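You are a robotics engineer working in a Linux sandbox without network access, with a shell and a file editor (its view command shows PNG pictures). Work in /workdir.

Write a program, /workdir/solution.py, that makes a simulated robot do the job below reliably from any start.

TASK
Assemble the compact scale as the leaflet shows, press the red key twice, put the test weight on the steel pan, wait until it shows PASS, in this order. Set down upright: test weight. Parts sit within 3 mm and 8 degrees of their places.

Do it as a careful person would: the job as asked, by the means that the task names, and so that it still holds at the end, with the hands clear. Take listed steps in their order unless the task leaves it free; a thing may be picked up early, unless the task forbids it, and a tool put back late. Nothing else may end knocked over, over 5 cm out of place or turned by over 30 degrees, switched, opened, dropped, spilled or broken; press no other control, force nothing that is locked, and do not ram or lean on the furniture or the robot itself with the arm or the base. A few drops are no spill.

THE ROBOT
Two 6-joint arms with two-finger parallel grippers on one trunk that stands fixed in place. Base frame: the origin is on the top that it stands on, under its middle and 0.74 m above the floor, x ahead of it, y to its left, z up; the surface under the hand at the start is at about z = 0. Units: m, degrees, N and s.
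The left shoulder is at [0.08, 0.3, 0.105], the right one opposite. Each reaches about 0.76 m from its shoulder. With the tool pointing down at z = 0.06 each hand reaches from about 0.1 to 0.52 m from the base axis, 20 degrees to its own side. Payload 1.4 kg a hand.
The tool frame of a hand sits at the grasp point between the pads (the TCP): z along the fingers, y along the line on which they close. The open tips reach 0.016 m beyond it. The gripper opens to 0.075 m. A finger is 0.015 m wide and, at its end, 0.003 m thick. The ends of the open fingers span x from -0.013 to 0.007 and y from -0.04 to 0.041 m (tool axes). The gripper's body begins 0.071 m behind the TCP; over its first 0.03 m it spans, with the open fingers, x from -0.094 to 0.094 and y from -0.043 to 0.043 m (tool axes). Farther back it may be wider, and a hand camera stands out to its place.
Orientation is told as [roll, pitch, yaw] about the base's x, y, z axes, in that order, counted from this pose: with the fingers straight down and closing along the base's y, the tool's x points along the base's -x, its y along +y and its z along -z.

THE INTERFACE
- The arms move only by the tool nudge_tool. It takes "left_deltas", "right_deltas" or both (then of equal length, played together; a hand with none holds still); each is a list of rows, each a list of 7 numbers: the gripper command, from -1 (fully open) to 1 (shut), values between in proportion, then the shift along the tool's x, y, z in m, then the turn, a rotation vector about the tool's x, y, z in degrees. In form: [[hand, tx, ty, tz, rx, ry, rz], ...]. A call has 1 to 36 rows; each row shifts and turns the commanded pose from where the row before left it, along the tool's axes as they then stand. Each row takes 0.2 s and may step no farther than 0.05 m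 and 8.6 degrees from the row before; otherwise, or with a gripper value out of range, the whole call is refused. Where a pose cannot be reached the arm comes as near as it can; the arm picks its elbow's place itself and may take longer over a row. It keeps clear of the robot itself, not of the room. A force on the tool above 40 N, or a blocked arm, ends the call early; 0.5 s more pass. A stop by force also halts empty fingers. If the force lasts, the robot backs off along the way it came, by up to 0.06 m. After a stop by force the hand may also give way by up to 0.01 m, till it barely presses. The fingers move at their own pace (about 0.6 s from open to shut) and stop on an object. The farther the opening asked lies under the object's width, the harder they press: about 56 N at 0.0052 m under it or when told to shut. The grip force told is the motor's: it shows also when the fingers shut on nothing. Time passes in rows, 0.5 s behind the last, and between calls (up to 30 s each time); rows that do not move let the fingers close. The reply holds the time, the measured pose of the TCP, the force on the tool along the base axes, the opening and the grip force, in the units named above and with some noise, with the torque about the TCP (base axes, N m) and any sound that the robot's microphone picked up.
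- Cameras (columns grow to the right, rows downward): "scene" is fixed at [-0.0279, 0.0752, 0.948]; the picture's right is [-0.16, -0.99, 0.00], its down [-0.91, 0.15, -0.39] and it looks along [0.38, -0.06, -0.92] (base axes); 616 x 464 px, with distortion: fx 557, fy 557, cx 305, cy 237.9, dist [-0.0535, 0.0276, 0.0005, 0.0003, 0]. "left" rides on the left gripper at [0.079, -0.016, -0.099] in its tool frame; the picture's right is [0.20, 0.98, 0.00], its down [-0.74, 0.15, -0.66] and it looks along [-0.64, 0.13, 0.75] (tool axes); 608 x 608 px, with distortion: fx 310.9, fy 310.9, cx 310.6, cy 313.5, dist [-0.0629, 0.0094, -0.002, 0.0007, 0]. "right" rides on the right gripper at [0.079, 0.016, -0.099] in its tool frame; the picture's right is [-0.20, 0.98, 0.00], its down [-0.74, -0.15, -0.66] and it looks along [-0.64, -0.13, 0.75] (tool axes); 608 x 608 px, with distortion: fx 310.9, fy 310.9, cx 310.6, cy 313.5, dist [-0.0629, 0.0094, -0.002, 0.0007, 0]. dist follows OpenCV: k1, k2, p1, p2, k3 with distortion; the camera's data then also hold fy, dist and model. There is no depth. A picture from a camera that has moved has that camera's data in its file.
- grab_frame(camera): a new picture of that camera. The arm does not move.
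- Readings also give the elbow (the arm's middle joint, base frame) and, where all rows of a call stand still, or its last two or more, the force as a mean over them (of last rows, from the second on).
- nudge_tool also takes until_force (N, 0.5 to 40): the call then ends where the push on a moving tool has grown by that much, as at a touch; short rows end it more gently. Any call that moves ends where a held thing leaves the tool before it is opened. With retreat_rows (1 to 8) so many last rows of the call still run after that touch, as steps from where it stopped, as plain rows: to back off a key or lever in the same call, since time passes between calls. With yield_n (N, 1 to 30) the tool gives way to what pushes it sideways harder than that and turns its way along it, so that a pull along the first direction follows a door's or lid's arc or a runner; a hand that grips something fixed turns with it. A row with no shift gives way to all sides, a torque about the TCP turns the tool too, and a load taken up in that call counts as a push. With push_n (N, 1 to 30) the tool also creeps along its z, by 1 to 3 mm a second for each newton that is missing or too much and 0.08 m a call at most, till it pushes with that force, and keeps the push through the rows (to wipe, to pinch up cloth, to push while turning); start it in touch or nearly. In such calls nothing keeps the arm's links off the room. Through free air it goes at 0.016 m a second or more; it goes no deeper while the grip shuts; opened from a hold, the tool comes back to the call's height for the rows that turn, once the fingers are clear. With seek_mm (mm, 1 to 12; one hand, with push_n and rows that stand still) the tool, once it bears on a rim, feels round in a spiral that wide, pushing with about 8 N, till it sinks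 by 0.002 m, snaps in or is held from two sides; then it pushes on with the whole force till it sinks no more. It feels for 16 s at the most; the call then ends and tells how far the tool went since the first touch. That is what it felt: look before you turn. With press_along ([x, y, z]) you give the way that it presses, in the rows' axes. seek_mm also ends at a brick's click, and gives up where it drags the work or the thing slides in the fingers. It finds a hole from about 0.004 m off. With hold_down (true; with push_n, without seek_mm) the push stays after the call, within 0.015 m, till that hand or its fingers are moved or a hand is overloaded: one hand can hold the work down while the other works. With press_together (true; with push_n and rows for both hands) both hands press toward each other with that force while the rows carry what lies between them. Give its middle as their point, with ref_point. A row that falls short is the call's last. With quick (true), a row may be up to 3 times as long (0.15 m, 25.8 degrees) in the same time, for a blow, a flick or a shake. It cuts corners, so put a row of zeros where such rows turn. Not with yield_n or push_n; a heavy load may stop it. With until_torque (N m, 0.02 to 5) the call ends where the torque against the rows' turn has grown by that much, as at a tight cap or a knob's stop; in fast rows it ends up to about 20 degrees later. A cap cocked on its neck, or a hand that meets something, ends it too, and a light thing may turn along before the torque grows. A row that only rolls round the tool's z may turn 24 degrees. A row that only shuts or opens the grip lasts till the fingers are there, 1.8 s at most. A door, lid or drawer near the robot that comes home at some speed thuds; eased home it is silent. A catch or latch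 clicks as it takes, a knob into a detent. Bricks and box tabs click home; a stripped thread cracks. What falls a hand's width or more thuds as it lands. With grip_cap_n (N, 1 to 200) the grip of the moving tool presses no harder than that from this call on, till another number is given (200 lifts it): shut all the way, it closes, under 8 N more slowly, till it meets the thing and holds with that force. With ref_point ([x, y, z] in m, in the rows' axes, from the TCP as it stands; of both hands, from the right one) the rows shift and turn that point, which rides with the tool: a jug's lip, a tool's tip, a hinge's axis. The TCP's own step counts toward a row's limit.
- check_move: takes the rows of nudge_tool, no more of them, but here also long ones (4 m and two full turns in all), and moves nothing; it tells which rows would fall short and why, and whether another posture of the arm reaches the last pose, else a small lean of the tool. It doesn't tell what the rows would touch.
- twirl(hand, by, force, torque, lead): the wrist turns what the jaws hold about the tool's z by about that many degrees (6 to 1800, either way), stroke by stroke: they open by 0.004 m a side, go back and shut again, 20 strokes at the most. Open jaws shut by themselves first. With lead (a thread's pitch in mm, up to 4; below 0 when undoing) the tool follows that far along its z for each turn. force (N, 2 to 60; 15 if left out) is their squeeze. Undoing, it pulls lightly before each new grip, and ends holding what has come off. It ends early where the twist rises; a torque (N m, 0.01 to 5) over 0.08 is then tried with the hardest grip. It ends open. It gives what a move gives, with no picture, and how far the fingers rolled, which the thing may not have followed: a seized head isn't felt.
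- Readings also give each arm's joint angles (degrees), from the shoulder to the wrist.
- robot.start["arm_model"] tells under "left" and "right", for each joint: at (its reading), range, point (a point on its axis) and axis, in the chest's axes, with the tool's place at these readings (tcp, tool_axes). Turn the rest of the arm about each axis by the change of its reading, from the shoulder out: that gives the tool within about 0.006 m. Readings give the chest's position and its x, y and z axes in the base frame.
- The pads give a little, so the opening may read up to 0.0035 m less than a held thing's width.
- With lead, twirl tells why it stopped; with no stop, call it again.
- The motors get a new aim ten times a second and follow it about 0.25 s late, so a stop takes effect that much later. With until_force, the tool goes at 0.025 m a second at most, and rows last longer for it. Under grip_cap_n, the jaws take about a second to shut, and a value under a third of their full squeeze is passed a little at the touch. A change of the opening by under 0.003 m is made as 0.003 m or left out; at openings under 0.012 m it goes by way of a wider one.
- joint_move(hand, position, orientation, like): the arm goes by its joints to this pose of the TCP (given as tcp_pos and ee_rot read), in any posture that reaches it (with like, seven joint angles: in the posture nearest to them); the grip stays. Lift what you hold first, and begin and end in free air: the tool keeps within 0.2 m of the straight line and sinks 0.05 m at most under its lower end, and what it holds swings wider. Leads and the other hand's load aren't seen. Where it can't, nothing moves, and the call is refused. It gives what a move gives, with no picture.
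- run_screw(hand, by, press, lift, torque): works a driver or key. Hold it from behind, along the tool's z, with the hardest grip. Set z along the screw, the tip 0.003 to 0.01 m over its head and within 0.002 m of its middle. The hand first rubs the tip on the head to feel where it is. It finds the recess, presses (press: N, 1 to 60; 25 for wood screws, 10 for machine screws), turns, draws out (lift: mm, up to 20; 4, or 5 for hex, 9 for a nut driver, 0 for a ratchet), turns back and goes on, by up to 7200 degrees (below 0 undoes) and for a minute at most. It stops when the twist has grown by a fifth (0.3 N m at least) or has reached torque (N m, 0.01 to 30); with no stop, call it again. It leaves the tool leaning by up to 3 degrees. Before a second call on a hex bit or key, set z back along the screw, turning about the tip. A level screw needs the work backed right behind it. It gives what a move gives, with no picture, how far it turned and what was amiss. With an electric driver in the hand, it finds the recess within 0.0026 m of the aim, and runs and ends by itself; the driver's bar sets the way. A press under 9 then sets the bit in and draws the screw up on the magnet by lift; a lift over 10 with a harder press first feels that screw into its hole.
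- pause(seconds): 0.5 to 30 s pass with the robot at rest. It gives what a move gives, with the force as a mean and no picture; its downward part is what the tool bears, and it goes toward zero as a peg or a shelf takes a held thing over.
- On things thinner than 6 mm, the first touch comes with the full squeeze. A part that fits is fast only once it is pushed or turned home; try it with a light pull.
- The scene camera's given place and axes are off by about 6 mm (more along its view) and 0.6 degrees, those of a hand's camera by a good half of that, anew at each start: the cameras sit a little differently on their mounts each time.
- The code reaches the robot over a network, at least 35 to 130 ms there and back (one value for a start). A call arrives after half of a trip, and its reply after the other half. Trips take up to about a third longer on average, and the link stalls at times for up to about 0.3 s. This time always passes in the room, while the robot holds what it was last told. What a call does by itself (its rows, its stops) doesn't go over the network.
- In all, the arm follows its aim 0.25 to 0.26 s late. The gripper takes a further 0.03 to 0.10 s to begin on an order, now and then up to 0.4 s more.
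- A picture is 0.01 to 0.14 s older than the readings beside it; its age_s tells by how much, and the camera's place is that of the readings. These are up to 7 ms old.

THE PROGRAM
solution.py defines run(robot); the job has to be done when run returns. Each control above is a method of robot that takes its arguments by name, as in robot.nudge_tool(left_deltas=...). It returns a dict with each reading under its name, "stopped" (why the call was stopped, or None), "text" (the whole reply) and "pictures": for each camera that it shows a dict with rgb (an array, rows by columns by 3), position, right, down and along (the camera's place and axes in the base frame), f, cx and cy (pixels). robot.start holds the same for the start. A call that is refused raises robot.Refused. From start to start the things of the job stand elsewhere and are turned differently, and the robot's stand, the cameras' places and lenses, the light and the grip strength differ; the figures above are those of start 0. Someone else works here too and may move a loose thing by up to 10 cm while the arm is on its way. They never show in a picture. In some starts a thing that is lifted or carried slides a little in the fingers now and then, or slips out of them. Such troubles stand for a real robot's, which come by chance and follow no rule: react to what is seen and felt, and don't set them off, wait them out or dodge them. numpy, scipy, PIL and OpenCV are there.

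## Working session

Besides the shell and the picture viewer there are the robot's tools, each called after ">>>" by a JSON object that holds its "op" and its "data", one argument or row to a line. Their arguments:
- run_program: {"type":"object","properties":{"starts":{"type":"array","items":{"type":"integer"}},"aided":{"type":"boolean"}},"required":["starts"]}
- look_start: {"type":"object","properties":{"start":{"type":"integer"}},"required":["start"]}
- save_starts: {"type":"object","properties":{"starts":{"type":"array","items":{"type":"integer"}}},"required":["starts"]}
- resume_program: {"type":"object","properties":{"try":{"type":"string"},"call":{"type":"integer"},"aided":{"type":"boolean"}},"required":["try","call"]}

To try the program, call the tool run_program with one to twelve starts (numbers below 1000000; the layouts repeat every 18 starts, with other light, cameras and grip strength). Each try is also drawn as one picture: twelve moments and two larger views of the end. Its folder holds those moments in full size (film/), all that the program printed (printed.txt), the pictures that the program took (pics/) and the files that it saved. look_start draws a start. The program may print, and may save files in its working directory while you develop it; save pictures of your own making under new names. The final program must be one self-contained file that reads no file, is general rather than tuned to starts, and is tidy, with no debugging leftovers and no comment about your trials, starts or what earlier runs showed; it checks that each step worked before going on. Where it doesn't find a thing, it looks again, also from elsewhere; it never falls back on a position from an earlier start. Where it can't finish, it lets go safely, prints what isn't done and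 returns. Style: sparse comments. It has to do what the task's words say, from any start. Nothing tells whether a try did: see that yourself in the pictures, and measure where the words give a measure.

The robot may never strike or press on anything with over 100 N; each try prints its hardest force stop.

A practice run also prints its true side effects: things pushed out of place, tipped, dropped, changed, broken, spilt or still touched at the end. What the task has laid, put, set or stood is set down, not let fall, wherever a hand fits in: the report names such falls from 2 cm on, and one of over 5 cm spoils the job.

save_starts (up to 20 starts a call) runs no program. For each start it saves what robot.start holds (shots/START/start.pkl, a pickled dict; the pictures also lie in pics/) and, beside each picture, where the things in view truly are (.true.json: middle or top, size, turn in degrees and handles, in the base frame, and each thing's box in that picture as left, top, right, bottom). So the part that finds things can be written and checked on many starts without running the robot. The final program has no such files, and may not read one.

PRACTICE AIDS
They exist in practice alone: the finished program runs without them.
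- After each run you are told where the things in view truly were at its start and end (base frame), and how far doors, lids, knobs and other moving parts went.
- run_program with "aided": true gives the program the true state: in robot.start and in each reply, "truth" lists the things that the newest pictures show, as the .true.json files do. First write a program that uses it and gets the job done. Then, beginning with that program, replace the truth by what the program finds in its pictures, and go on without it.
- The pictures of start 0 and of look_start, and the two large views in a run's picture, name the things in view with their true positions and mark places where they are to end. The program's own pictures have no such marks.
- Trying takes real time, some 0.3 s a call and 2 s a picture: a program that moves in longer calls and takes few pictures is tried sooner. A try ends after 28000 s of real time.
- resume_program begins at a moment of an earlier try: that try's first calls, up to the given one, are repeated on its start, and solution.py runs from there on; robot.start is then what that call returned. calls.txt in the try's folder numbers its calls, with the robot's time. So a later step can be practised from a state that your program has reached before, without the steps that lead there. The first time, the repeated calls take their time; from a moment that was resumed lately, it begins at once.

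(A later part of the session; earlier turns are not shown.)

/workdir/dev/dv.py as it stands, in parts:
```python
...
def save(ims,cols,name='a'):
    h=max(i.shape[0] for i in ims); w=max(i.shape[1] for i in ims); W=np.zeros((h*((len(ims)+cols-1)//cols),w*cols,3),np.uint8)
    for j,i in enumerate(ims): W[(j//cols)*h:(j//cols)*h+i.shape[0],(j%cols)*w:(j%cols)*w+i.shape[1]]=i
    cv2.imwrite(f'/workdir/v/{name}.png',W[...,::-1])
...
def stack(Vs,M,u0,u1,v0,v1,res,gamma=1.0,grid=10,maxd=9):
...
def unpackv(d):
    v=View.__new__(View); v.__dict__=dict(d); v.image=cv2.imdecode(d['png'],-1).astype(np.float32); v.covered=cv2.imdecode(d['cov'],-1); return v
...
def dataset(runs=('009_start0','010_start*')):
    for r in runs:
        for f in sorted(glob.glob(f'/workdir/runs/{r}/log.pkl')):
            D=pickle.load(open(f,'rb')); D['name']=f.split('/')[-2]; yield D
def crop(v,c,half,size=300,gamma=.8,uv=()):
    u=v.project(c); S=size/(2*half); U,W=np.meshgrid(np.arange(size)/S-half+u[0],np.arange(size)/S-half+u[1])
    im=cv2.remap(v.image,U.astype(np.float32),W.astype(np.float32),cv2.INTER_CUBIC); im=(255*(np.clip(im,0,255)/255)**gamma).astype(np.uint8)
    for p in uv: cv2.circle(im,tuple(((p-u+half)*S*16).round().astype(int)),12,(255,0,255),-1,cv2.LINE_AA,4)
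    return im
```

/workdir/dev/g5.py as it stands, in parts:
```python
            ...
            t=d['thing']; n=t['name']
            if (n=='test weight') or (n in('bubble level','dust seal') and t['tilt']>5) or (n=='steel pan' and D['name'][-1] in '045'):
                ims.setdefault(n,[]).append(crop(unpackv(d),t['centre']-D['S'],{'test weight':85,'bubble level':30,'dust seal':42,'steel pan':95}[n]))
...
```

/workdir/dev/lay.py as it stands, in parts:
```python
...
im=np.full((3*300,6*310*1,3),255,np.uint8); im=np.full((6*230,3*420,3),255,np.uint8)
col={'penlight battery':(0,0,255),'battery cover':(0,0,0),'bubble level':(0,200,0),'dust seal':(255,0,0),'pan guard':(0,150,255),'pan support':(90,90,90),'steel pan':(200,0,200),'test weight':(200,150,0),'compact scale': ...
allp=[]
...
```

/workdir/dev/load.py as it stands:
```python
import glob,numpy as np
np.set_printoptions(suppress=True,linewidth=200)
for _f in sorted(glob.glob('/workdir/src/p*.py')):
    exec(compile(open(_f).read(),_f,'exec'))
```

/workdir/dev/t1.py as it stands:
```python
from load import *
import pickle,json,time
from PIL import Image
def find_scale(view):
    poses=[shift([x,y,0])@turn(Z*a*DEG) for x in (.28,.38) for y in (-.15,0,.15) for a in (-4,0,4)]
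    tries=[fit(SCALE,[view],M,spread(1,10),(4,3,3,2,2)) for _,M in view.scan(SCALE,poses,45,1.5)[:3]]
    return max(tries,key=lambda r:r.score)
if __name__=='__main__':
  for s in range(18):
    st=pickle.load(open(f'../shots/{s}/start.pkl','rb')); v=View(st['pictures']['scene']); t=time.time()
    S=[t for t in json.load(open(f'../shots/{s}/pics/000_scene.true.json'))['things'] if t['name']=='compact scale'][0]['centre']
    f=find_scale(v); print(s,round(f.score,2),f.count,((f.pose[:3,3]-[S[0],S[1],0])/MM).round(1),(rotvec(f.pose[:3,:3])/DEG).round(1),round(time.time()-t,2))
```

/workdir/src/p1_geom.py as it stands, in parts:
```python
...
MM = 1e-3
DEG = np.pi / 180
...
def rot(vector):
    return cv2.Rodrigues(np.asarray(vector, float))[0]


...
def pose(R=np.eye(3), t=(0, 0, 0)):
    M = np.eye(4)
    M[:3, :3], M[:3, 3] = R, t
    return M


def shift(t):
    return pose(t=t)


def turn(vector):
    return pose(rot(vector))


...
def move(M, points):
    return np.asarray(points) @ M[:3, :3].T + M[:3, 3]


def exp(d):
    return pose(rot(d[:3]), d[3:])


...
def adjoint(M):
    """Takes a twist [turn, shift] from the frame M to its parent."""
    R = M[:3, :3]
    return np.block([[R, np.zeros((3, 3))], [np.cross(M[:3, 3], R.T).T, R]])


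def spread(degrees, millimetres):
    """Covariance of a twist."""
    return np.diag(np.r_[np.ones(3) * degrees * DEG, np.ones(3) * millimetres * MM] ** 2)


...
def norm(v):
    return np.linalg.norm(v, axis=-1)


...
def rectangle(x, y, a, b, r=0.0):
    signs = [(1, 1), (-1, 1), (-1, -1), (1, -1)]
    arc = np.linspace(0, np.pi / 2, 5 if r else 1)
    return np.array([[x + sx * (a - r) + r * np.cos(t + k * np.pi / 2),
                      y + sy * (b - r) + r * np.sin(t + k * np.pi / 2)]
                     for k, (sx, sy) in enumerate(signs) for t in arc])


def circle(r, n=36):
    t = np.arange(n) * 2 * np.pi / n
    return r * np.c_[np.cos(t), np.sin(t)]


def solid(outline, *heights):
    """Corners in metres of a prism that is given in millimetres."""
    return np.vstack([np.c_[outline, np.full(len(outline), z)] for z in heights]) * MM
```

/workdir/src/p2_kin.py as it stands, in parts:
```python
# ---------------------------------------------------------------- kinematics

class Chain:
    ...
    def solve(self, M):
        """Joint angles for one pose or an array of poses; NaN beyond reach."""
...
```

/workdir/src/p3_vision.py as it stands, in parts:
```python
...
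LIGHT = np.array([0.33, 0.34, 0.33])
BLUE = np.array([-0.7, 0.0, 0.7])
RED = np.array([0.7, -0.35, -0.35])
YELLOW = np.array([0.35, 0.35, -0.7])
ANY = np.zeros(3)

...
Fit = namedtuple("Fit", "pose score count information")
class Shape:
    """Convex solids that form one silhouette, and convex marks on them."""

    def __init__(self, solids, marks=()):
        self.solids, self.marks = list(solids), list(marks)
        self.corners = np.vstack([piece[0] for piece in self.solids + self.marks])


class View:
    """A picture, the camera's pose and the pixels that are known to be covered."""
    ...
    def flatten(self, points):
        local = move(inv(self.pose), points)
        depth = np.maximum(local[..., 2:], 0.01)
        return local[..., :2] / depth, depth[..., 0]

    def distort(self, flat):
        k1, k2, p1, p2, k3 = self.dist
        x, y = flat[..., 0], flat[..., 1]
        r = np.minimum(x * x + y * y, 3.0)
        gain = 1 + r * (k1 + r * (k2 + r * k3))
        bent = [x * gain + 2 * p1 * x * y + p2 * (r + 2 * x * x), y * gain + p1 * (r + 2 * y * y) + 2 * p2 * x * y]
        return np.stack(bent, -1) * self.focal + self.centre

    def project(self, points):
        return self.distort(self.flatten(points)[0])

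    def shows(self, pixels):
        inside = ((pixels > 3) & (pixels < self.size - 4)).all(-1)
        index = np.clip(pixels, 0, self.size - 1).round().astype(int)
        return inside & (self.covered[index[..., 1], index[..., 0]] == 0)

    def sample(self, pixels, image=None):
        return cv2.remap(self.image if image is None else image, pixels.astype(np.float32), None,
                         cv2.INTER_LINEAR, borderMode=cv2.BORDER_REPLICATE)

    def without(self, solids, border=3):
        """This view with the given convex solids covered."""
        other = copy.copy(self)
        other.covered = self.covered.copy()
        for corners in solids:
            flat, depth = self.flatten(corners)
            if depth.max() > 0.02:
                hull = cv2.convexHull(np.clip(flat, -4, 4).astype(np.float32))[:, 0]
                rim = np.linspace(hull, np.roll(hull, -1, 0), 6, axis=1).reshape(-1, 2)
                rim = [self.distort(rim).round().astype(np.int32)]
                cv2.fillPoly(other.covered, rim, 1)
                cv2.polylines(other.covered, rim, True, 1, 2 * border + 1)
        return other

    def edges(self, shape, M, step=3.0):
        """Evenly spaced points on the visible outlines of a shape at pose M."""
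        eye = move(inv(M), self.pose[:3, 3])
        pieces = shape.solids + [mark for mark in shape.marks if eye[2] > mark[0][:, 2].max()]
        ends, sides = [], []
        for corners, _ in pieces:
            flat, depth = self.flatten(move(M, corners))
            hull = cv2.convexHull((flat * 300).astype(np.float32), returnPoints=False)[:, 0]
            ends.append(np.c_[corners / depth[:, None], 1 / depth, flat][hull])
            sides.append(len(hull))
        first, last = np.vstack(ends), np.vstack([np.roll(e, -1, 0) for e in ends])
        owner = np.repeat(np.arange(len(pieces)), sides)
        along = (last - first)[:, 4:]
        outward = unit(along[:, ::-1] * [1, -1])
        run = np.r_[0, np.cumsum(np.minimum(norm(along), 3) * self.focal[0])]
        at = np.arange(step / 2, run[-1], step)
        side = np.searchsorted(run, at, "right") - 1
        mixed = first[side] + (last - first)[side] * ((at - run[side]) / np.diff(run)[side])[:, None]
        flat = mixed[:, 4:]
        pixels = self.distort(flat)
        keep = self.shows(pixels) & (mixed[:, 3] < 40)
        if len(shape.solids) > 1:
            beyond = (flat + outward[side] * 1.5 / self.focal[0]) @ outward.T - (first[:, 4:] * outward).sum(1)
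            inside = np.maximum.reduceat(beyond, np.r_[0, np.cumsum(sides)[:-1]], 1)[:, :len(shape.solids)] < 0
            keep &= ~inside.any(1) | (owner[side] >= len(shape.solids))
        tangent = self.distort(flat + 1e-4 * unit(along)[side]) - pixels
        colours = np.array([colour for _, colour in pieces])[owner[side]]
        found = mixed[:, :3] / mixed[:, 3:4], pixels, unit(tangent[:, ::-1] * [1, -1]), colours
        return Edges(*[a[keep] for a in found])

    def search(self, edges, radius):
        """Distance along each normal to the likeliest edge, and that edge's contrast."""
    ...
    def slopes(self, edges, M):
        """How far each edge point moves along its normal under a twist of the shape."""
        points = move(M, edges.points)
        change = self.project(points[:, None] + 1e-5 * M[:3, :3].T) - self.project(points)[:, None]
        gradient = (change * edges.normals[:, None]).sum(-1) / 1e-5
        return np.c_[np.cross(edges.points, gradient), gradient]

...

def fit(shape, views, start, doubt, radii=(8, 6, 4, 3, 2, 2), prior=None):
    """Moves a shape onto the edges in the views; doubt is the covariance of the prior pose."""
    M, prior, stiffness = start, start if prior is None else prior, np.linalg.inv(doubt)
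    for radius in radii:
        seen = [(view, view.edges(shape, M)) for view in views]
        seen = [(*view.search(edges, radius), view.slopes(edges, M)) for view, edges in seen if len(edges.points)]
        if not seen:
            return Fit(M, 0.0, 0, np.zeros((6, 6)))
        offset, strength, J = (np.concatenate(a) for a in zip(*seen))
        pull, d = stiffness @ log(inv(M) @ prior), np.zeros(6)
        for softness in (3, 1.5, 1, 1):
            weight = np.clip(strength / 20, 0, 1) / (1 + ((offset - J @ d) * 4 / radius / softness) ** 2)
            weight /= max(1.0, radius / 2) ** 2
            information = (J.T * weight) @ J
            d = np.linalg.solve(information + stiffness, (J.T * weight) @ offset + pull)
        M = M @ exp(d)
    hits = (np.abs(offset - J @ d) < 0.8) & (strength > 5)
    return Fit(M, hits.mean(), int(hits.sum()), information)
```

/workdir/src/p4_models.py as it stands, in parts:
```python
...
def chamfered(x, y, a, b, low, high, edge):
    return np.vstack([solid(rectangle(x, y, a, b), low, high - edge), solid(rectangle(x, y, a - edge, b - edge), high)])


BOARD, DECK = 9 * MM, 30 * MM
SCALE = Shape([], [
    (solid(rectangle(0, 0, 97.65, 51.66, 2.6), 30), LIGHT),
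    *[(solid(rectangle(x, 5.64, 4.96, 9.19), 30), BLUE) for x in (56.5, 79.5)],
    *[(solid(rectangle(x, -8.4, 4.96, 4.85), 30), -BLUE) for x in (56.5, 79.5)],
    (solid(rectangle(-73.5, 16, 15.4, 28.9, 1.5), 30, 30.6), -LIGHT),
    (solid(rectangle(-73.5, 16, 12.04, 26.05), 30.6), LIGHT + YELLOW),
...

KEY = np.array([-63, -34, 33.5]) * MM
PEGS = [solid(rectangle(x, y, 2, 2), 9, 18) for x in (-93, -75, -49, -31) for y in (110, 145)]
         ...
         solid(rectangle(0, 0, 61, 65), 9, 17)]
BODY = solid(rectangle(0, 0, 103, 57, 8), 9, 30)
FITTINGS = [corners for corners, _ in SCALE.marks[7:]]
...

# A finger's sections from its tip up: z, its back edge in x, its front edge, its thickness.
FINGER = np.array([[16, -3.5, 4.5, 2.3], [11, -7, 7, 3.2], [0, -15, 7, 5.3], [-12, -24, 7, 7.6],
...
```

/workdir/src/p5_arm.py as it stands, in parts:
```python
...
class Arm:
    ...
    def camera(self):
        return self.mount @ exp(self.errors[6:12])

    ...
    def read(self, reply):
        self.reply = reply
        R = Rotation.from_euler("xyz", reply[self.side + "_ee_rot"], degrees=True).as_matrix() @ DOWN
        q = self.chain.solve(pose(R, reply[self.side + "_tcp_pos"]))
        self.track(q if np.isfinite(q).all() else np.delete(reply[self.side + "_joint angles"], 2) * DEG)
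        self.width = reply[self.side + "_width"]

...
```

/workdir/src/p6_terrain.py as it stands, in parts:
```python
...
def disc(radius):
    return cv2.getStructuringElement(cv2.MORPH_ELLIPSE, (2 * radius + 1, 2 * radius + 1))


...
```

View /workdir/v/a.png

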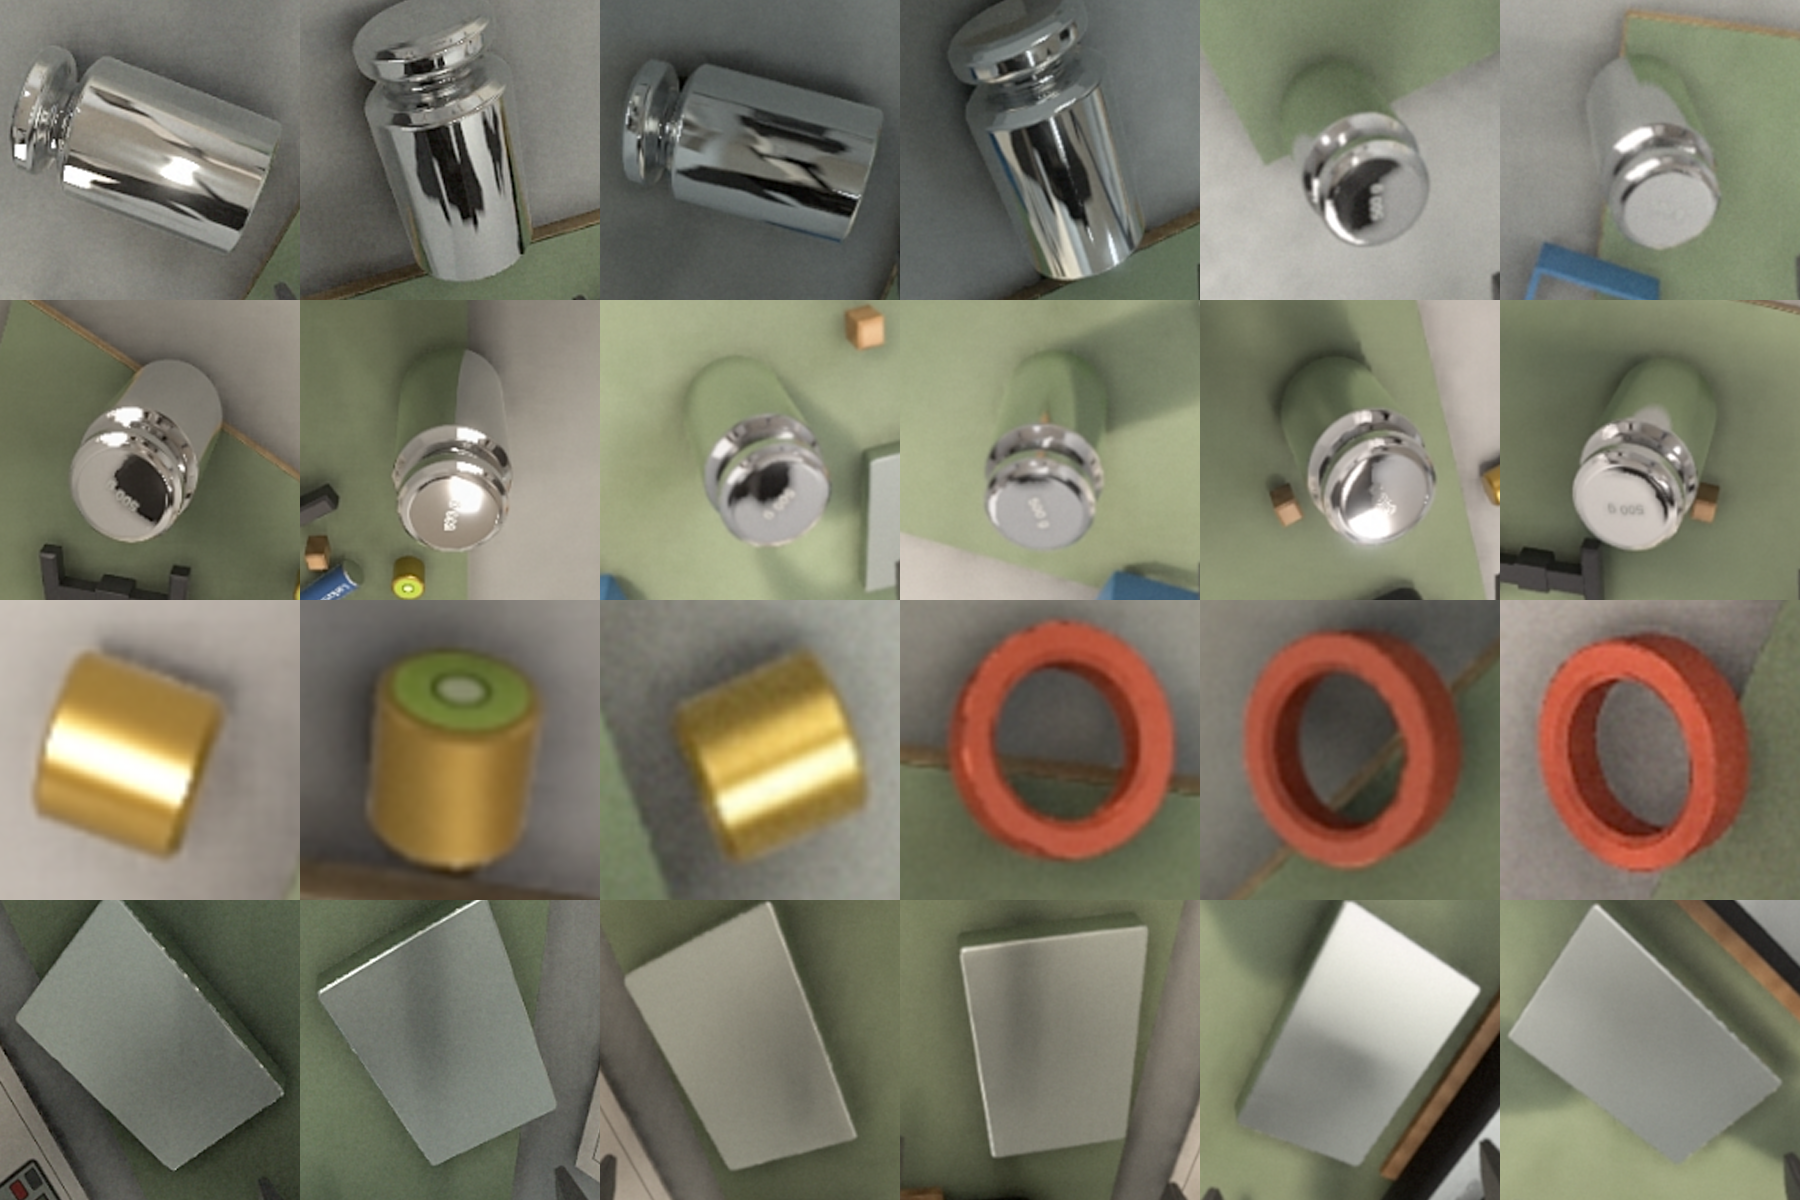

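```bash
cd /workdir/src; python - <<'E'
s=open('p3_vision.py').read()
s=s.replace('''    """Convex solids that form one silhouette, and convex marks on them."""

    def __init__(self, solids, marks=()):
        self.solids, self.marks = list(solids), list(marks)
        self.corners = np.vstack([piece[0] for piece in self.solids + self.marks])
''','''    """Convex solids that form one silhouette, or lie in layers, and convex marks that face up."""

    def __init__(self, solids, marks=(), layered=False):
        self.solids, self.marks, self.layered = list(solids), list(marks), layered
''')
s=s.replace('''            keep &= ~inside.any(1) | (owner[side] >= len(shape.solids))
''','''            if shape.layered:
                inside &= np.arange(len(shape.solids)) > owner[side, None]
            keep &= ~inside.any(1) | (owner[side] >= len(shape.solids))
''')
s=s.replace('''ANY = np.zeros(3)''','''DARK = np.array([-0.2, -0.7, -0.1])
LIME = np.array([-0.6, 0.9, -0.3])
ANY = np.zeros(3)''')
open('p3_vision.py','w').write(s)
s=open('p1_geom.py').read()
s=s.replace('''# ---------------------------------------------------------------- kinematics''','')
s=s.rstrip()+'''


def lathe(*profile):
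    """Corners of a round solid; its profile is pairs of radius and height in millimetres."""
    return np.vstack([solid(circle(r), z) for r, z in profile])

'''
open('p1_geom.py','w').write(s)
E
cd ../dev; cat > pba.py <<'E'
from dv import *
from scipy.spatial import cKDTree
import sys
def ring(ri,ro,h,n=12):
    a=np.linspace(0,2*np.pi/n,4)
    return [solid(np.vstack([r*np.c_[np.cos(a+k*2*np.pi/n),np.sin(a+k*2*np.pi/n)][::s] for r,s in((ro,1),(ri,3))]),0,h) for k in range(n)]
M={}
M['battery cover']=(dict(a=31.5,b=24.5,h=18.),lambda g:Shape([(solid(rectangle(0,0,g.a,g.b,1),0,g.h),DARK)]),9)
M['pan guard']=(dict(a=30.,b=41.5,h=18.,t=2.5),lambda g:Shape([(solid(r,0,g.h),BLUE) for s in(-1,1) for r in (rectangle(s*(g.a-g.t/2),0,g.t/2,g.b),rectangle(0,s*(g.b-g.t/2),g.a,g.t/2))]),9)
M['steel pan']=(dict(a=24.5,b=36.),lambda g:Shape([(solid(rectangle(0,0,g.a,g.b,.5),10),ANY)]),5)
M['dust seal']=(dict(ri=10.5,ro=15.,h=9.),lambda g:Shape([(c,RED) for c in ring(g.ri,g.ro,g.h)]),4.5)
M['bubble level']=(dict(r=8.,h=14.5,c=1.,rl=6.8,hl=15.),lambda g:Shape([(lathe((g.r-g.c,0),(g.r,g.c),(g.r,g.h-.5),(g.r-.5,g.h)),YELLOW)],[(lathe((g.rl,g.hl)),LIME)]),7.5)
M['pan support']=(dict(ha=8.,hb=8.,ht=13.,sa=6.,s0=8.,s1=12.5,ba=22.,by=30.,bb=3.5,b0=7.,b1=14.,c=1.),lambda g:Shape([(c,DARK) for c in [solid(rectangle(0,0,g.ha,g.hb),0,g.ht),solid(rectangle(0,0,g.sa,g.by),g.s0,g.s1)]+[chamfered(0,s*g.by,g.ba,g.bb,g.b0,g.b1,g.c) for s in(-1,1)]]),7)
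M['test weight']=(dict(r=19.,z1=49.,r2=14.,z2=52.,rk=16.,k0=57.,k1=59.,k2=63.,rt=13.5),lambda g:Shape([(lathe((g.r-1,0),(g.r,1),(g.r,g.z1)),ANY),(lathe((g.r,g.z1),(g.r2,g.z2)),ANY),(lathe((g.rt,g.k0),(g.rk,g.k1),(g.rk,g.k2),(g.rt,66)),ANY)],layered=True),33)
M['penlight battery']=(dict(r=7.,z0=-25.,zm=10.,z1=24.,zn=25.),lambda g:Shape([(lathe((g.r-.5,g.z0),(g.r,g.z0+.5),(g.r,g.zm)),BLUE),(lathe((g.r,g.zm),(g.r,g.z1-.5),(g.r-.5,g.z1)),-BLUE)]),0)
def ob(p): return type('o',(),p)
def inits(t,S,hc):
    R=rot(Z*t['yaw']*DEG); c=t['centre']-S
    if t['name']=='penlight battery': Rs=[R@rot(Y*np.pi/2),R@rot(-Y*np.pi/2)]
    elif t['tilt']>80: Rs=[R@rot(a*np.pi/2) for a in(X,-X,Y,-Y)]
    else: Rs=[R]
    return [pose(R,c)@shift([0,0,-hc*MM]) for R in Rs]
data=[(D,[unpackv(d) for d in D['V'] if d['tag']=='close']) for D in dataset()]
for name in sys.argv[1:]:
    name=[n for n in M if name in n][0]; par,f,hc=M[name]; items=[]
    for D,V in data:
        for t in D['things']:
            if t['name']!=name or (3<t['tilt']<80 and name!='penlight battery'): continue
            vs=[v for v in V if v.thing==t]; r=max([fit(f(ob(par)),vs,P,spread(3,3)) for P in inits(t,D['S'],hc)],key=lambda r:r.score)
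            if r.score>.4: items.append([vs,r.pose,t,D,r.score])
    names=list(par)
    for R in (4,4,3,3,2,2):
        sh=f(ob(par)); A=[];b=[];W=[]
        for a,(vs,P,*_) in enumerate(items):
            for v in vs:
                e=v.edges(sh,P,2); off,g=v.search(e,R); J=np.zeros((len(off),6*len(items)+len(names))); J[:,6*a:6*a+6]=v.slopes(e,P)
                for c,k in enumerate(names):
                    e2=v.edges(f(ob({**par,k:par[k]+.1})),P,.25); d,i=cKDTree(np.c_[e2.pixels,e2.normals*2,e2.colours*5]).query(np.c_[e.pixels,e.normals*2,e.colours*5])
                    J[:,6*len(items)+c]=np.where(d<.8,((e2.pixels[i]-e.pixels)*e.normals).sum(1)/.1,0)
                A.append(J);b.append(off);W.append(np.clip(g/20,0,1))
        A=np.vstack(A);b=np.concatenate(b);W0=np.concatenate(W);d=np.zeros(A.shape[1])
        for _ in range(5):
            W=W0/(1+((b-A@d)/(R/4))**2); d=np.linalg.solve((A.T*W)@A+np.diag(([1e3]*3+[1e5]*3)*len(items)+[2]*len(names)),(A.T*W)@b)
        for a,it in enumerate(items): it[1]=it[1]@exp(d[6*a:6*a+6])
        for c,k in enumerate(names): par[k]+=d[6*len(items)+c]
    print(name,{k:round(float(v),2) for k,v in par.items()},np.median(np.abs(b-A@d)).round(2))
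    sh=f(ob(par)); ims=[]
    for vs,P,t,D,_ in items:
        r=fit(sh,vs,P,spread(3,3),(2,2)); print('   ',D['name'],round(r.score,2),((move(P,[0,0,hc*MM])-t['centre']+D['S'])/MM).round(1),round(np.arccos(P[2,2])/DEG,1),t['tilt'])
        ims+=[crop(v,move(P,[0,0,hc*MM]),40 if name in('dust seal','bubble level') else 95,300,.7,v.edges(sh,P,4).pixels) for v in vs]
    save(ims[:12],6,'m_'+name.split()[1])
E
python pba.py cover guard 'steel' seal level support weight penlight
```

```text
battery cover {'a': 31.05, 'b': 24.19, 'h': 18.67} 0.25
    009_start0 0.84 [ 0.7  0.5 -0.2] 0.8 0
    010_start11 0.88 [ 0.5  1.2 -1.2] 0.5 0
    010_start14 0.74 [0.6 1.6 1.1] 3.0 0
    010_start15 0.88 [-2.1  1.7 -1.4] 1.1 0
    010_start4 0.78 [-0.7  0.6 -0.9] 0.5 0
    010_start6 0.89 [-0.1  0.6  0.1] 0.5 0
pan guard {'a': 29.7, 'b': 41.37, 'h': 17.47, 't': 2.68} 0.39
    010_start14 0.64 [-0.6 -1.2  1.2] 0.1 0
    010_start5 0.68 [ 0.6 -1.2  1.1] 0.6 0
    010_start6 0.82 [-1.  -1.9  2.7] 1.1 0
steel pan {'a': 24.38, 'b': 35.9} 0.21
    009_start0 0.95 [ 0.1 -0.3 -1.1] 0.3 0
    010_start11 0.98 [ 0.2 -1.1  0.2] 0.2 0
    010_start14 0.61 [0.8 0.6 1.7] 1.2 0
    010_start15 0.73 [-0.7 -0.4  0.7] 0.5 0
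    010_start4 0.99 [ 0.2  0.4 -0.8] 0.8 0
    010_start5 0.74 [ 0.3 -0.2  1. ] 0.2 0
    010_start6 0.98 [ 0.1 -1.6 -0.3] 0.2 0
dust seal {'ri': 11.05, 'ro': 15.05, 'h': 8.15} 0.39
    009_start0 0.9 [0.6 0.3 0.4] 0.5 0
    010_start11 0.72 [-2.3  1.3  1.3] 0.5 0
    010_start14 0.55 [-0.4 -0.7  0. ] 1.5 0
    010_start15 0.82 [-2.1  0.6  1.4] 0.1 0
    010_start6 0.65 [-1.  -0.2 -0.2] 2.0 0
bubble level {'r': 7.41, 'h': 14.11, 'c': 0.12, 'rl': 6.56, 'hl': 14.6} 0.39
    009_start0 0.59 [-0.4  0.4  1.4] 1.4 0
    010_start11 0.75 [-0.6  1.  -1.2] 1.8 0
    010_start14 0.65 [-1.1 -0.4  1.8] 1.6 0
    010_start15 0.85 [-1.   0.4 -0.5] 0.7 0
    010_start4 0.71 [-2.2 -0.1  1.5] 2.8 0
    010_start5 0.88 [-1.9  0.3  3.6] 88.8 90
    010_start6 0.71 [-2.2  0.1  1.7] 89.3 90
pan support {'ha': 7.84, 'hb': 7.91, 'ht': 13.56, 'sa': 6.21, 's0': 5.44, 's1': 12.68, 'ba': 22.13, 'by': 29.67, 'bb': 3.98, 'b0': 4.3, 'b1': 13.54, 'c': 1.47} 0.2
    009_start0 0.78 [-1.3  0.5  1.7] 0.7 0
    010_start11 0.83 [-1.5  1.2  1.2] 0.2 0
    010_start14 0.84 [-0.7 -0.7  2.1] 0.3 0
test weight {'r': 18.72, 'z1': 49.13, 'r2': 14.51, 'z2': 52.56, 'rk': 16.45, 'k0': 57.68, 'k1': 62.54, 'k2': 63.65, 'rt': 13.21} 0.53
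    009_start0 0.6 [-1.6 -0.2  0.1] 90.7 90
    010_start11 0.58 [-0.4 -0.2  1.1] 0.9 0
    010_start14 0.75 [-0.6 -0.2  0.6] 0.6 0
    010_start15 0.55 [-0.4  0.3 -0.1] 1.1 0
    010_start4 0.45 [-0.  -0.6 -0.8] 89.8 90
    010_start5 0.59 [-0.7 -0.2  2.3] 0.4 0
    010_start6 0.62 [-0.5 -0.1  2. ] 0.4 0
penlight battery {'r': 6.87, 'z0': -23.95, 'zm': 9.16, 'z1': 23.22, 'zn': 25.0} 0.25
    009_start0 0.81 [-0.6  0.6  1.2] 89.8 0
    010_start11 0.86 [-1.1  2.1  0.9] 90.4 0
    010_start14 0.82 [-1.3 -1.   1.6] 90.0 0
    010_start14 0.83 [-0.4 -0.2  1.4] 89.9 0
    010_start15 0.69 [-1.1 -3.2 -1.3] 90.1 0
    010_start15 0.82 [-0.6 -1.   0.4] 89.7 0
    010_start4 0.78 [-1.8  0.8  0.9] 90.1 0
    010_start5 0.73 [-0.8  0.   2.6] 89.9 146
    010_start6 0.92 [-2.4  0.6  3.4] 75.0 15
    010_start6 0.82 [0.6 1.5 1.4] 89.5 0
```

```bash
cd /workdir/src; python - <<'E'
s=open('p3_vision.py').read()
s=s[:s.index('def fit(')]+'''def fit(shape, views, start, doubt, radii=(8, 6, 4, 3, 2, 2), prior=None):
    """Moves a shape onto the edges in the views; doubt is the covariance of the prior pose.

    Where there are several views, each may shift by a pixel or so on its own.
    """
    M, prior, count = start, start if prior is None else prior, len(views)
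    stiffness = np.eye(6 + 2 * count) * (2.0 if count > 1 else 1e6)
    stiffness[:6, :6] = np.linalg.inv(doubt)
    shifts = np.zeros((count, 2))
    for radius in radii:
        seen = []
        for k, view in enumerate(views):
            edges = view.edges(shape, M)
            if len(edges.points):
                edges = edges._replace(pixels=edges.pixels + shifts[k])
                J = np.c_[view.slopes(edges, M), np.kron(np.eye(count)[k], edges.normals)]
                seen.append((*view.search(edges, radius), J))
        if not seen:
            return Fit(M, 0.0, 0, np.zeros((6, 6)))
        offset, strength, J = (np.concatenate(a) for a in zip(*seen))
        pull, d = stiffness @ np.r_[log(inv(M) @ prior), -shifts.ravel()], np.zeros(len(stiffness))
        for softness in (3, 1.5, 1, 1):
            weight = np.clip(strength / 20, 0, 1) / (1 + ((offset - J @ d) * 4 / radius / softness) ** 2)
            weight /= max(1.0, radius / 2) ** 2
            information = (J.T * weight) @ J
            d = np.linalg.solve(information + stiffness, (J.T * weight) @ offset + pull)
        M, shifts = M @ exp(d[:6]), shifts + d[6:].reshape(-1, 2)
    hits = (np.abs(offset - J @ d) < 0.9) & (strength > 5)
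    return Fit(M, hits.mean(), int(hits.sum()), information[:6, :6])

'''
s=s.replace("LIME = np.array([-0.6, 0.9, -0.3])","GREEN = np.array([-0.6, 1.2, -0.6])\nLIME = np.array([-0.6, 0.9, -0.3])")
s=s.replace('''        for corners, _ in pieces:
            flat, depth = self.flatten(move(M, corners))
''','''        for corners, _ in pieces:
            corners = self.ahead(corners, M)
            flat, depth = self.flatten(move(M, corners))
''')
s=s.replace('''    def distort(self, flat):''','''    def ahead(self, corners, M):
        """The part of a convex solid at pose M that lies in front of the camera."""
        depth = move(inv(self.pose) @ M, corners)[:, 2] - 0.02
        front, back = depth > 0, depth <= 0
        if front.all() or back.all():
            return corners
        share = (depth[front, None] / (depth[front, None] - depth[back]))[..., None]
        return np.vstack([corners[front], *(corners[front, None] * (1 - share) + corners[back] * share)])

    def distort(self, flat):''')
s=s.replace('''            flat, depth = self.flatten(corners)
            if depth.max() > 0.02:''','''            flat, depth = self.flatten(self.ahead(corners, np.eye(4)))
            if depth.max() > 0.02:''')
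s=s.replace("np.minimum(norm(along), 3) * self.focal[0]","norm(along) * self.focal[0]")
s=s.replace("keep = self.shows(pixels) & (mixed[:, 3] < 40)","keep = self.shows(pixels) & (mixed[:, 3] < 40) & (norm(flat) < 1.6)")
open('p3_vision.py','w').write(s)
E
cd ../dev; cat > g6.py <<'E'
from dv import *
res={k:[] for k in range(4)}
B=Shape([],[(solid(rectangle(0,0,135,260),9),GREEN)])
for D in dataset():
    for d in D['V']:
        if d['tag']=='close' or getattr(d,'score',1)<.7: continue
        v=unpackv(d); r=fit(SCALE,[v],np.eye(4),spread(.3,2),(4,3,2,2))
        if r.count<300 or r.score<.8: continue
        v=v.without([BODY]); e=v.edges(B,r.pose)
        if len(e.points)==0: continue
        off,g=v.search(e,4); J=v.slopes(e,r.pose)
        for k,(ax,sg) in enumerate(((0,1),(0,-1),(1,1),(1,-1))):
            m=(np.abs(e.points[:,ax]-sg*[.135,.26][ax])<1e-4)&(g>6)&(np.abs(J[:,3+ax])>900)
            if m.sum()>25: res[k].append((np.median(off[m]/J[m,3+ax])*sg/MM,np.median(g[m])))
for k in res: print(k,len(res[k]),np.median(res[k],0).round(2),np.std(res[k],0).round(2))
E
python g6.py
```

```text
0 57 [0.31 9.66] [0.25 1.48]
1 76 [ 0.19 10.08] [0.24 1.24]
2 6 [ 0.43 11.53] [0.38 1.77]
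3 10 [0.23 8.7 ] [0.35 1.22]
```

```bash
cd /workdir/src; python - <<'E'
s=open('p3_vision.py').read()
s=s.replace("GREEN = np.array([-0.6, 1.2, -0.6])","GREEN = np.array([-0.8, 1.6, -0.8])")
open('p3_vision.py','w').write(s)
s=open('p4_models.py').read()
s=s.replace('''

KEY =''','''
KEY =''')
s=s.replace('''KEY = np''','''SITE = Shape([], SCALE.marks + [(solid(rectangle(0, 0, 135.25, 260.3), 9), GREEN)])
KEY = np''')
s=s.replace('''BODY = solid''','''PLANK = solid(rectangle(0, 0, 135, 260), 0, 9)
BODY = solid''')
a=s.index('# A finger')
s=s[:a]+'''

class Kind:
    """A sort of part. Its frame has z along its axis, and starts at its foot (a battery's middle)."""

    def __init__(self, name, shape, holds, turns, force=40, body=None, rests=("standing",)):
        self.name, self.shape, self.force, self.rests = name, shape, force, rests
        self.solids = body or [corners for corners, _ in shape.solids]
        self.corners = np.vstack(self.solids)
        self.middle = (self.corners.max(0) + self.corners.min(0)) / 2
        self.round = turns > 2
        self.twins = np.array([turn(Z * angle) for angle in np.arange(turns) * 2 * np.pi / turns])
        self.grasps, self.widths, self.costs = (np.array(a) for a in zip(*holds))


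def holds(across, width, point, pitches, cost=0.0, upward=Z):
    """Grasps that close along `across` with the ends of the pads round the point (mm)."""
    upright = np.c_[np.cross(across, -upward), across, -upward]
    return [(pose(upright @ rot(Y * pitch * DEG), np.array(point) * MM) @ shift(-PAD), width * MM, cost + (pitch / 45) ** 2)
            for pitch in pitches]


def hoop(inner, outer, height, count=12):
    arcs = circle(1, 3 * count)
    arcs = [np.roll(arcs, -3 * k, 0)[:4] for k in range(count)]
    return [solid(np.vstack([outer * arc, inner * arc[::3]]), 0, height) for arc in arcs]


def painted(colour, solids):
    return Shape([(corners, colour) for corners in solids])


PAD = np.array([0.5, 0, 12.5]) * MM
PITCHES = range(-32, 33, 8)
BATTERY = Kind(
    "battery",
    Shape([(lathe((6.4, -24.4), (7, -23.8), (7, 9.2)), BLUE), (lathe((7, 9.2), (7, 22.9), (6.4, 23.5)), -BLUE)]),
    [hold for across in (X, -X) for hold in holds(across, 14, (0, -0.5, 0), PITCHES, upward=Y)],
    turns=48, body=[lathe((7, -25), (7, 25))], rests=("lying",))
COVER = Kind(
    "battery cover", painted(DARK, [solid(rectangle(0, 0, 31.2, 24.3, 1), 0, 18.3)]),
    holds(Y, 49, (0, 0, 9), PITCHES) + holds(X, 63, (0, 0, 9), PITCHES, 1.0), turns=2)
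LEVEL = Kind(
    "bubble level", Shape([(lathe((7.2, 0), (7.6, 0.6), (7.6, 14), (7.1, 14.6)), YELLOW)], [(lathe((6.6, 14.8)), LIME)]),
    holds(Y, 16, (0, 0, 11), PITCHES) + holds(Y, 16, (0, 0, 8), (-64, -56, -48, 48, 56, 64)),
    turns=24, body=[lathe((8, 0), (8, 15))], rests=("standing", "lying"))
SEAL = Kind(
    "dust seal", painted(RED, hoop(11, 15, 8.6)), holds(Y, 30, (0, 0, 5.5), range(-40, 41, 8)), turns=24, force=5)
GUARD = Kind(
    "pan guard",
    painted(BLUE, [solid(wall, 0, 17.8) for s in (-1, 1)
                   for wall in (rectangle(s * 28.45, 0, 1.35, 41.4), rectangle(0, s * 40.05, 29.8, 1.35))]),
    [hold for y in (0, -10, 10) for hold in holds(X, 60, (0, y, 10), PITCHES, abs(y) / 20)], turns=2, force=25)
SUPPORT = Kind(
    "pan support",
    painted(DARK, [solid(rectangle(0, 0, 7.9, 7.9), 0, 13.6), solid(rectangle(0, 0, 6.2, 30), 5.5, 12.7),
                   *[chamfered(0, y, 22.1, 3.9, 4.5, 13.7, 1.4) for y in (-29.7, 29.7)]]),
    holds(X, 16, (0, 0, 7), PITCHES), turns=2)
PAN = Kind(
    "steel pan", painted(ANY, [solid(rectangle(0, 0, 24.4, 35.9, 0.5), 10)]), holds(X, 49, (0, 0, 8), PITCHES),
    turns=2, force=25, body=[solid(rectangle(0, 0, 24.5, 36), 0, 10)])
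WEIGHT = Kind(
    "test weight",
    Shape([(lathe((18, 0), (18.8, 1), (18.8, 49)), ANY), (lathe((18.8, 49), (14.5, 52.5)), ANY),
           (lathe((13.5, 57), (16.4, 60), (16.4, 63.5), (13.3, 66)), ANY)], layered=True),
    holds(Y, 38, (0, 0, 33), PITCHES) + [(shift(G[:3, 2] * 5 * MM) @ G, width, cost) for G, width, cost in
                                         holds(Y, 38, (0, 0, 30), (-64, -58, -52, -46, 46, 52, 58, 64))],
    turns=24, force=200, rests=("standing", "lying"))

'''+s[a:]
open('p4_models.py','w').write(s)
E
cat > p7_find.py <<'E'

# ---------------------------------------------------------------- finding parts

CELL = 2 * MM
GRID = np.stack(np.meshgrid(np.arange(-0.32, 0.19, CELL), np.arange(-0.46, 0.46, CELL), indexing="ij"), -1)
OVERHEAD = View(dict(rgb=np.zeros((200, 200, 3)), f=2000.0, cx=100, cy=100, right=X, down=-Y, along=-Z, position=2 * Z))


def floor(points):
    """Height of the board or the table."""
    return BOARD * (np.abs(points[..., :2]) < [0.135, 0.26]).all(-1)


def attitudes(kind, rest, step):
    """The part at rest on the plane z = 0 with its middle over the origin, turned all ways."""
    tipped = rot(Y * np.pi / 2) if rest == "lying" else np.eye(3)
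    M = pose(tipped, -tipped @ kind.middle)
    M = shift(-move(M, kind.corners)[:, 2].min() * Z) @ M
    return [turn(Z * yaw * DEG) @ M for yaw in range(0, 360 if rest == "lying" else 1 if kind.round else 180, step)]


def directions(gradient, blind):
    """Edges as complex numbers; where their sign is unknown, at the double angle."""
    return gradient ** 2 / (np.abs(gradient) + 1e-9) if blind else gradient


def edge_map(views, surface, colour):
    """The edges that the views agree on when they are laid on the surface."""
    points = np.dstack([GRID, surface])
    total, weights = np.zeros(surface.shape, complex), np.zeros(surface.shape)
    for view in views:
        pixels, sight = view.project(points), view.pose[:3, 3] - points
        seen = cv2.erode((view.shows(pixels) & (norm(view.flatten(points)[0]) < 1.5)).astype(np.uint8), disc(1))
        weight = seen * sight[..., 2] ** 3 / norm(sight) ** 5
        image = view.sample(pixels, cv2.GaussianBlur(view.image, (0, 0), 1.0))
        fall = -(cv2.Sobel(image, -1, 0, 1) + 1j * cv2.Sobel(image, -1, 1, 0)) / 4
        fall = fall @ colour if colour.any() else directions(fall @ np.c_[LIGHT, GREEN], True).sum(-1)
        total += weight * fall / (np.abs(fall) + 15)
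        weights += weight
    return total / (weights + 1.0)


def suspects(kind, views, count):
    """Poses at which the part's outline from above best matches the views."""
    colour, found = kind.shape.solids[0][1], []
    for rest in kind.rests:
        poses = attitudes(kind, rest, 10)
        top = move(poses[0], kind.corners)[:, 2].max()
        height = top / 2 if rest == "lying" else max(top - 7 * MM, 0.8 * top) if kind is not PAN else top
        field = edge_map(views, cv2.GaussianBlur(floor(GRID), (0, 0), 6) + height, colour)
        responses = []
        for M in poses:
            edges = OVERHEAD.edges(Shape(kind.shape.solids), M, 1.0)
            sign = np.sign(edges.colours @ colour) if colour.any() else 1
            kernel = np.zeros((61, 61), complex)
            cells = (move(M, edges.points)[:, :2] / CELL).round().astype(int) + 30
            np.add.at(kernel, tuple(cells.T), directions(edges.normals @ [1, -1j], not colour.any()) * sign / len(cells))
            responses.append(sum(cv2.filter2D(np.float32(part(field)), -1, np.float32(part(kernel)))
                                 for part in (np.real, np.imag)))
        best = cv2.GaussianBlur(np.max(responses, 0), (0, 0), 0.8)
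        for i, j in np.argwhere((best == cv2.dilate(best, disc(7))) & (best > 0.05)):
            found.append((best[i, j], shift([*GRID[i, j], 0]) @ poses[np.argmax([r[i, j] for r in responses])]))
    return [M for _, M in sorted(found, key=lambda f: -f[0])[:count]]


def restings(kind, M):
    """Ways in which a part that is seen from above like M may rest on the board, the table or both."""
    middle, corners = move(M, kind.middle), move(M, kind.corners)
    heights = floor(corners)
    poses = [shift(Z * height) @ M for height in np.unique(heights)[::-1]]
    if len(poses) > 1:
        beyond = np.abs(middle[:2]) - [0.135, 0.26]
        out = np.eye(3)[beyond.argmax()] * np.sign(middle[beyond.argmax()])
        overhang = ((corners - middle) @ out).max() + beyond.max()
        lean = rot(np.cross(Z, out) * np.arcsin(min(BOARD / max(overhang, MM), 0.6)))
        edge = (middle - out * beyond.max()) * [1, 1, 0]
        poses.append(pose(lean, edge + BOARD * Z) @ shift(-edge) @ M)
    return poses


def clearest(views, kind, M, count):
    """The views that show most of the part, and largest."""
    points = move(M, kind.corners[::len(kind.corners) // 24 + 1])
    sights = [view.pose[:3, 3] - points.mean(0) for view in views]
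    merits = [view.shows(view.project(points)).mean() ** 2 * (norm(view.flatten(points)[0]).max() < 1.5)
              * sight[2] / norm(sight) ** 2 for view, sight in zip(views, sights)]
    return [views[k] for k in np.argsort(merits)[::-1][:count] if merits[k] > 0.3 * max(merits) > 0]


def measure(kind, views, M, radii=(8, 6, 4, 3, 2, 2)):
    """Fits a resting part to the views."""
    about = adjoint(inv(M) @ shift(move(M, kind.middle)))
    return fit(kind.shape, views, M, about @ spread([4, 4, 8], [5, 5, 2.5]) @ about.T, radii)


def detect(kind, views, count=4):
    """The best fit of the kind anywhere in the views."""
    best = Fit(np.eye(4), 0.0, 0, None)
    for seen in suspects(kind, views, count):
        for M in restings(kind, seen):
            chosen = clearest(views, kind, M, 4)
            if chosen:
                found = measure(kind, chosen, M, (7, 6, 5, 4, 3, 2, 2))
                if found.score > best.score and found.count > 25:
                    best = found
    return best

E
cd ../dev; cat > d1.py <<'E'
from dv import *
KN={'pan guard':GUARD,'battery cover':COVER,'pan support':SUPPORT,'dust seal':SEAL,'penlight battery':BATTERY,'bubble level':LEVEL,'steel pan':PAN,'test weight':WEIGHT}
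import sys
for D in dataset(*[sys.argv[1:]]*(len(sys.argv)>1)):
    V=[unpackv(d).without([BODY,*FITTINGS,solid(rectangle(300,0,150,300),0,1)]) for d in D['V'] if d['tag']!='close']; print(D['name'],end=': '); t0=time.time()
    for name in ('pan guard','battery cover','pan support','dust seal','penlight battery','penlight battery','bubble level','steel pan','test weight'):
        k=KN[name]; r=detect(k,V); c=move(r.pose,k.middle)
        t=min([t for t in D['things'] if t['name']==name],key=lambda t:norm(t['centre']-D['S']-c)); e=(c-t['centre']+D['S'])/MM
        tilt=np.arccos(r.pose[2,2])/DEG; tilt=abs(90-tilt) if k is BATTERY else tilt
        V=[v.without([move(r.pose,s) for s in k.solids],2) for v in V]
        print(f"{name.split()[1][:3]} {r.score:.2f} {norm(e):.1f}"+(f" t{tilt:.0f}/{t['tilt']}" if tilt>3 or t['tilt']>3 else ''),end=' | ')
    print(round(time.time()-t0))
    print('      second:',[ (n.split()[1][:3],round(float(detect(k,V).score),2)) for n,k in KN.items()])
E
python d1.py
```

```text
009_start0: gua 0.91 0.6 t13/13 | cov 0.40 28.9 t21/0 | sup 0.31 14.9 t6/0 | sea 0.79 0.8 | bat 0.88 0.8 | bat 0.81 0.9 | lev 0.91 0.2 | pan 0.99 0.4 | wei 0.52 13.9 t93/90 | 13
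      second: [('gua', 0.0), ('cov', 0.56), ('sup', 0.26), ('sea', 0.44), ('bat', 0.26), ('lev', 0.66), ('pan', 0.63), ('wei', 0.31)]
010_start11: gua 0.91 2.0 t12/12 | cov 0.47 434.8 | sup 0.29 270.8 | sea 0.92 1.4 | bat 0.82 1.3 | bat 0.59 0.7 t2/146 | lev 0.84 0.6 | pan 0.99 0.4 | wei 0.59 1.6 | 14
      second: [('gua', 0.0), ('cov', 0.43), ('sup', 0.55), ('sea', 0.35), ('bat', 0.27), ('lev', 0.74), ('pan', 0.79), ('wei', 0.44)]
010_start14: gua 0.93 1.8 | cov 0.67 416.1 t5/0 | sup 0.27 358.2 t4/0 | sea 0.87 0.5 | bat 0.84 0.9 | bat 0.83 0.6 | lev 0.85 0.5 | pan 1.00 0.2 | wei 0.64 1.1 | 18
      second: [('gua', 0.17), ('cov', 0.44), ('sup', 0.31), ('sea', 0.44), ('bat', 0.27), ('lev', 0.65), ('pan', 0.64), ('wei', 0.25)]
010_start15: gua 0.95 1.8 t13/13 | cov 0.41 10.1 | sup 0.79 1.0 t12/12 | sea 0.88 3.2 | bat 0.84 3.5 | bat 0.61 0.4 | lev 0.63 1.6 | pan 0.94 0.6 | wei 0.62 1.5 | 17
      second: [('gua', 0.0), ('cov', 0.49), ('sup', 0.44), ('sea', 0.34), ('bat', 0.39), ('lev', 0.2), ('pan', 0.57), ('wei', 0.37)]
010_start4: gua 0.92 1.5 t9/9 | cov 0.41 10.7 | sup 0.29 118.6 t3/0 | sea 0.93 0.3 t28/29 | bat 0.86 0.7 | bat 0.79 0.9 | lev 0.84 0.6 t3/0 | pan 0.92 1.4 | wei 0.31 573.9 t95/90 | 15
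      second: [('gua', 0.85), ('cov', 0.34), ('sup', 0.26), ('sea', 0.34), ('bat', 0.28), ('lev', 0.41), ('pan', 0.54), ('wei', 0.31)]
010_start5: gua 0.94 1.6 | cov 0.47 9.2 t12/10 | sup 0.71 1.6 | sea 0.88 1.1 t21/23 | bat 0.85 1.5 t0/146 | bat 0.83 0.7 | lev 0.34 2.2 t90/90 | pan 0.98 0.6 | wei 0.67 0.8 | 15
      second: [('gua', 0.0), ('cov', 0.52), ('sup', 0.22), ('sea', 0.24), ('bat', 0.27), ('lev', 0.0), ('pan', 0.57), ('wei', 0.26)]
010_start6: gua 0.94 1.5 | cov 0.28 403.5 | sup 0.86 1.9 t11/11 | sea 0.79 0.8 | bat 0.86 0.6 | bat 0.73 1.0 t15/15 | lev 0.43 2.9 t88/90 | pan 0.98 0.5 | wei 0.67 1.1 | 12
      second: [('gua', 0.2), ('cov', 0.28), ('sup', 0.26), ('sea', 0.34), ('bat', 0.29), ('lev', 0.23), ('pan', 0.86), ('wei', 0.58)]
```

```bash
cd /workdir/dev; cat > d2.py <<'E'
from dv import *
D=list(dataset(['010_start4']))[0]
V=[unpackv(d).without([BODY,*FITTINGS,solid(rectangle(300,0,150,300),0,1)]) for d in D['V'] if d['tag']!='close']
ims=[]
for k,h in ((COVER,.0146),(WEIGHT,.019),(LEVEL,.008)):
    f=edge_map(V,cv2.GaussianBlur(floor(GRID),(0,0),6)+h,k.shape.solids[0][1])
    hsv=np.dstack([np.angle(f)%(2*np.pi)*90/np.pi,np.full(f.shape,200),np.clip(np.abs(f)*400,0,255)]).astype(np.uint8); im=cv2.resize(cv2.cvtColor(hsv,cv2.COLOR_HSV2RGB),None,fx=2,fy=2)
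    for n,M in enumerate(suspects(k,V,5)):
        P=(move(M,k.corners)[:,:2]-GRID[0,0])/CELL*2; cv2.polylines(im,[cv2.convexHull(P[:,::-1].astype(np.int32))],True,(255,255,255)); cv2.putText(im,str(n),tuple(P[0,::-1].astype(int)),0,.5,(255,255,255))
    ims.append(im)
ims.append(stack(V,shift([0,0,.02]),-320,190,-460,460,1.0,1,1000).transpose(1,0,2))
save(ims,2)
E
python d2.py
```

```text
(no output)
```

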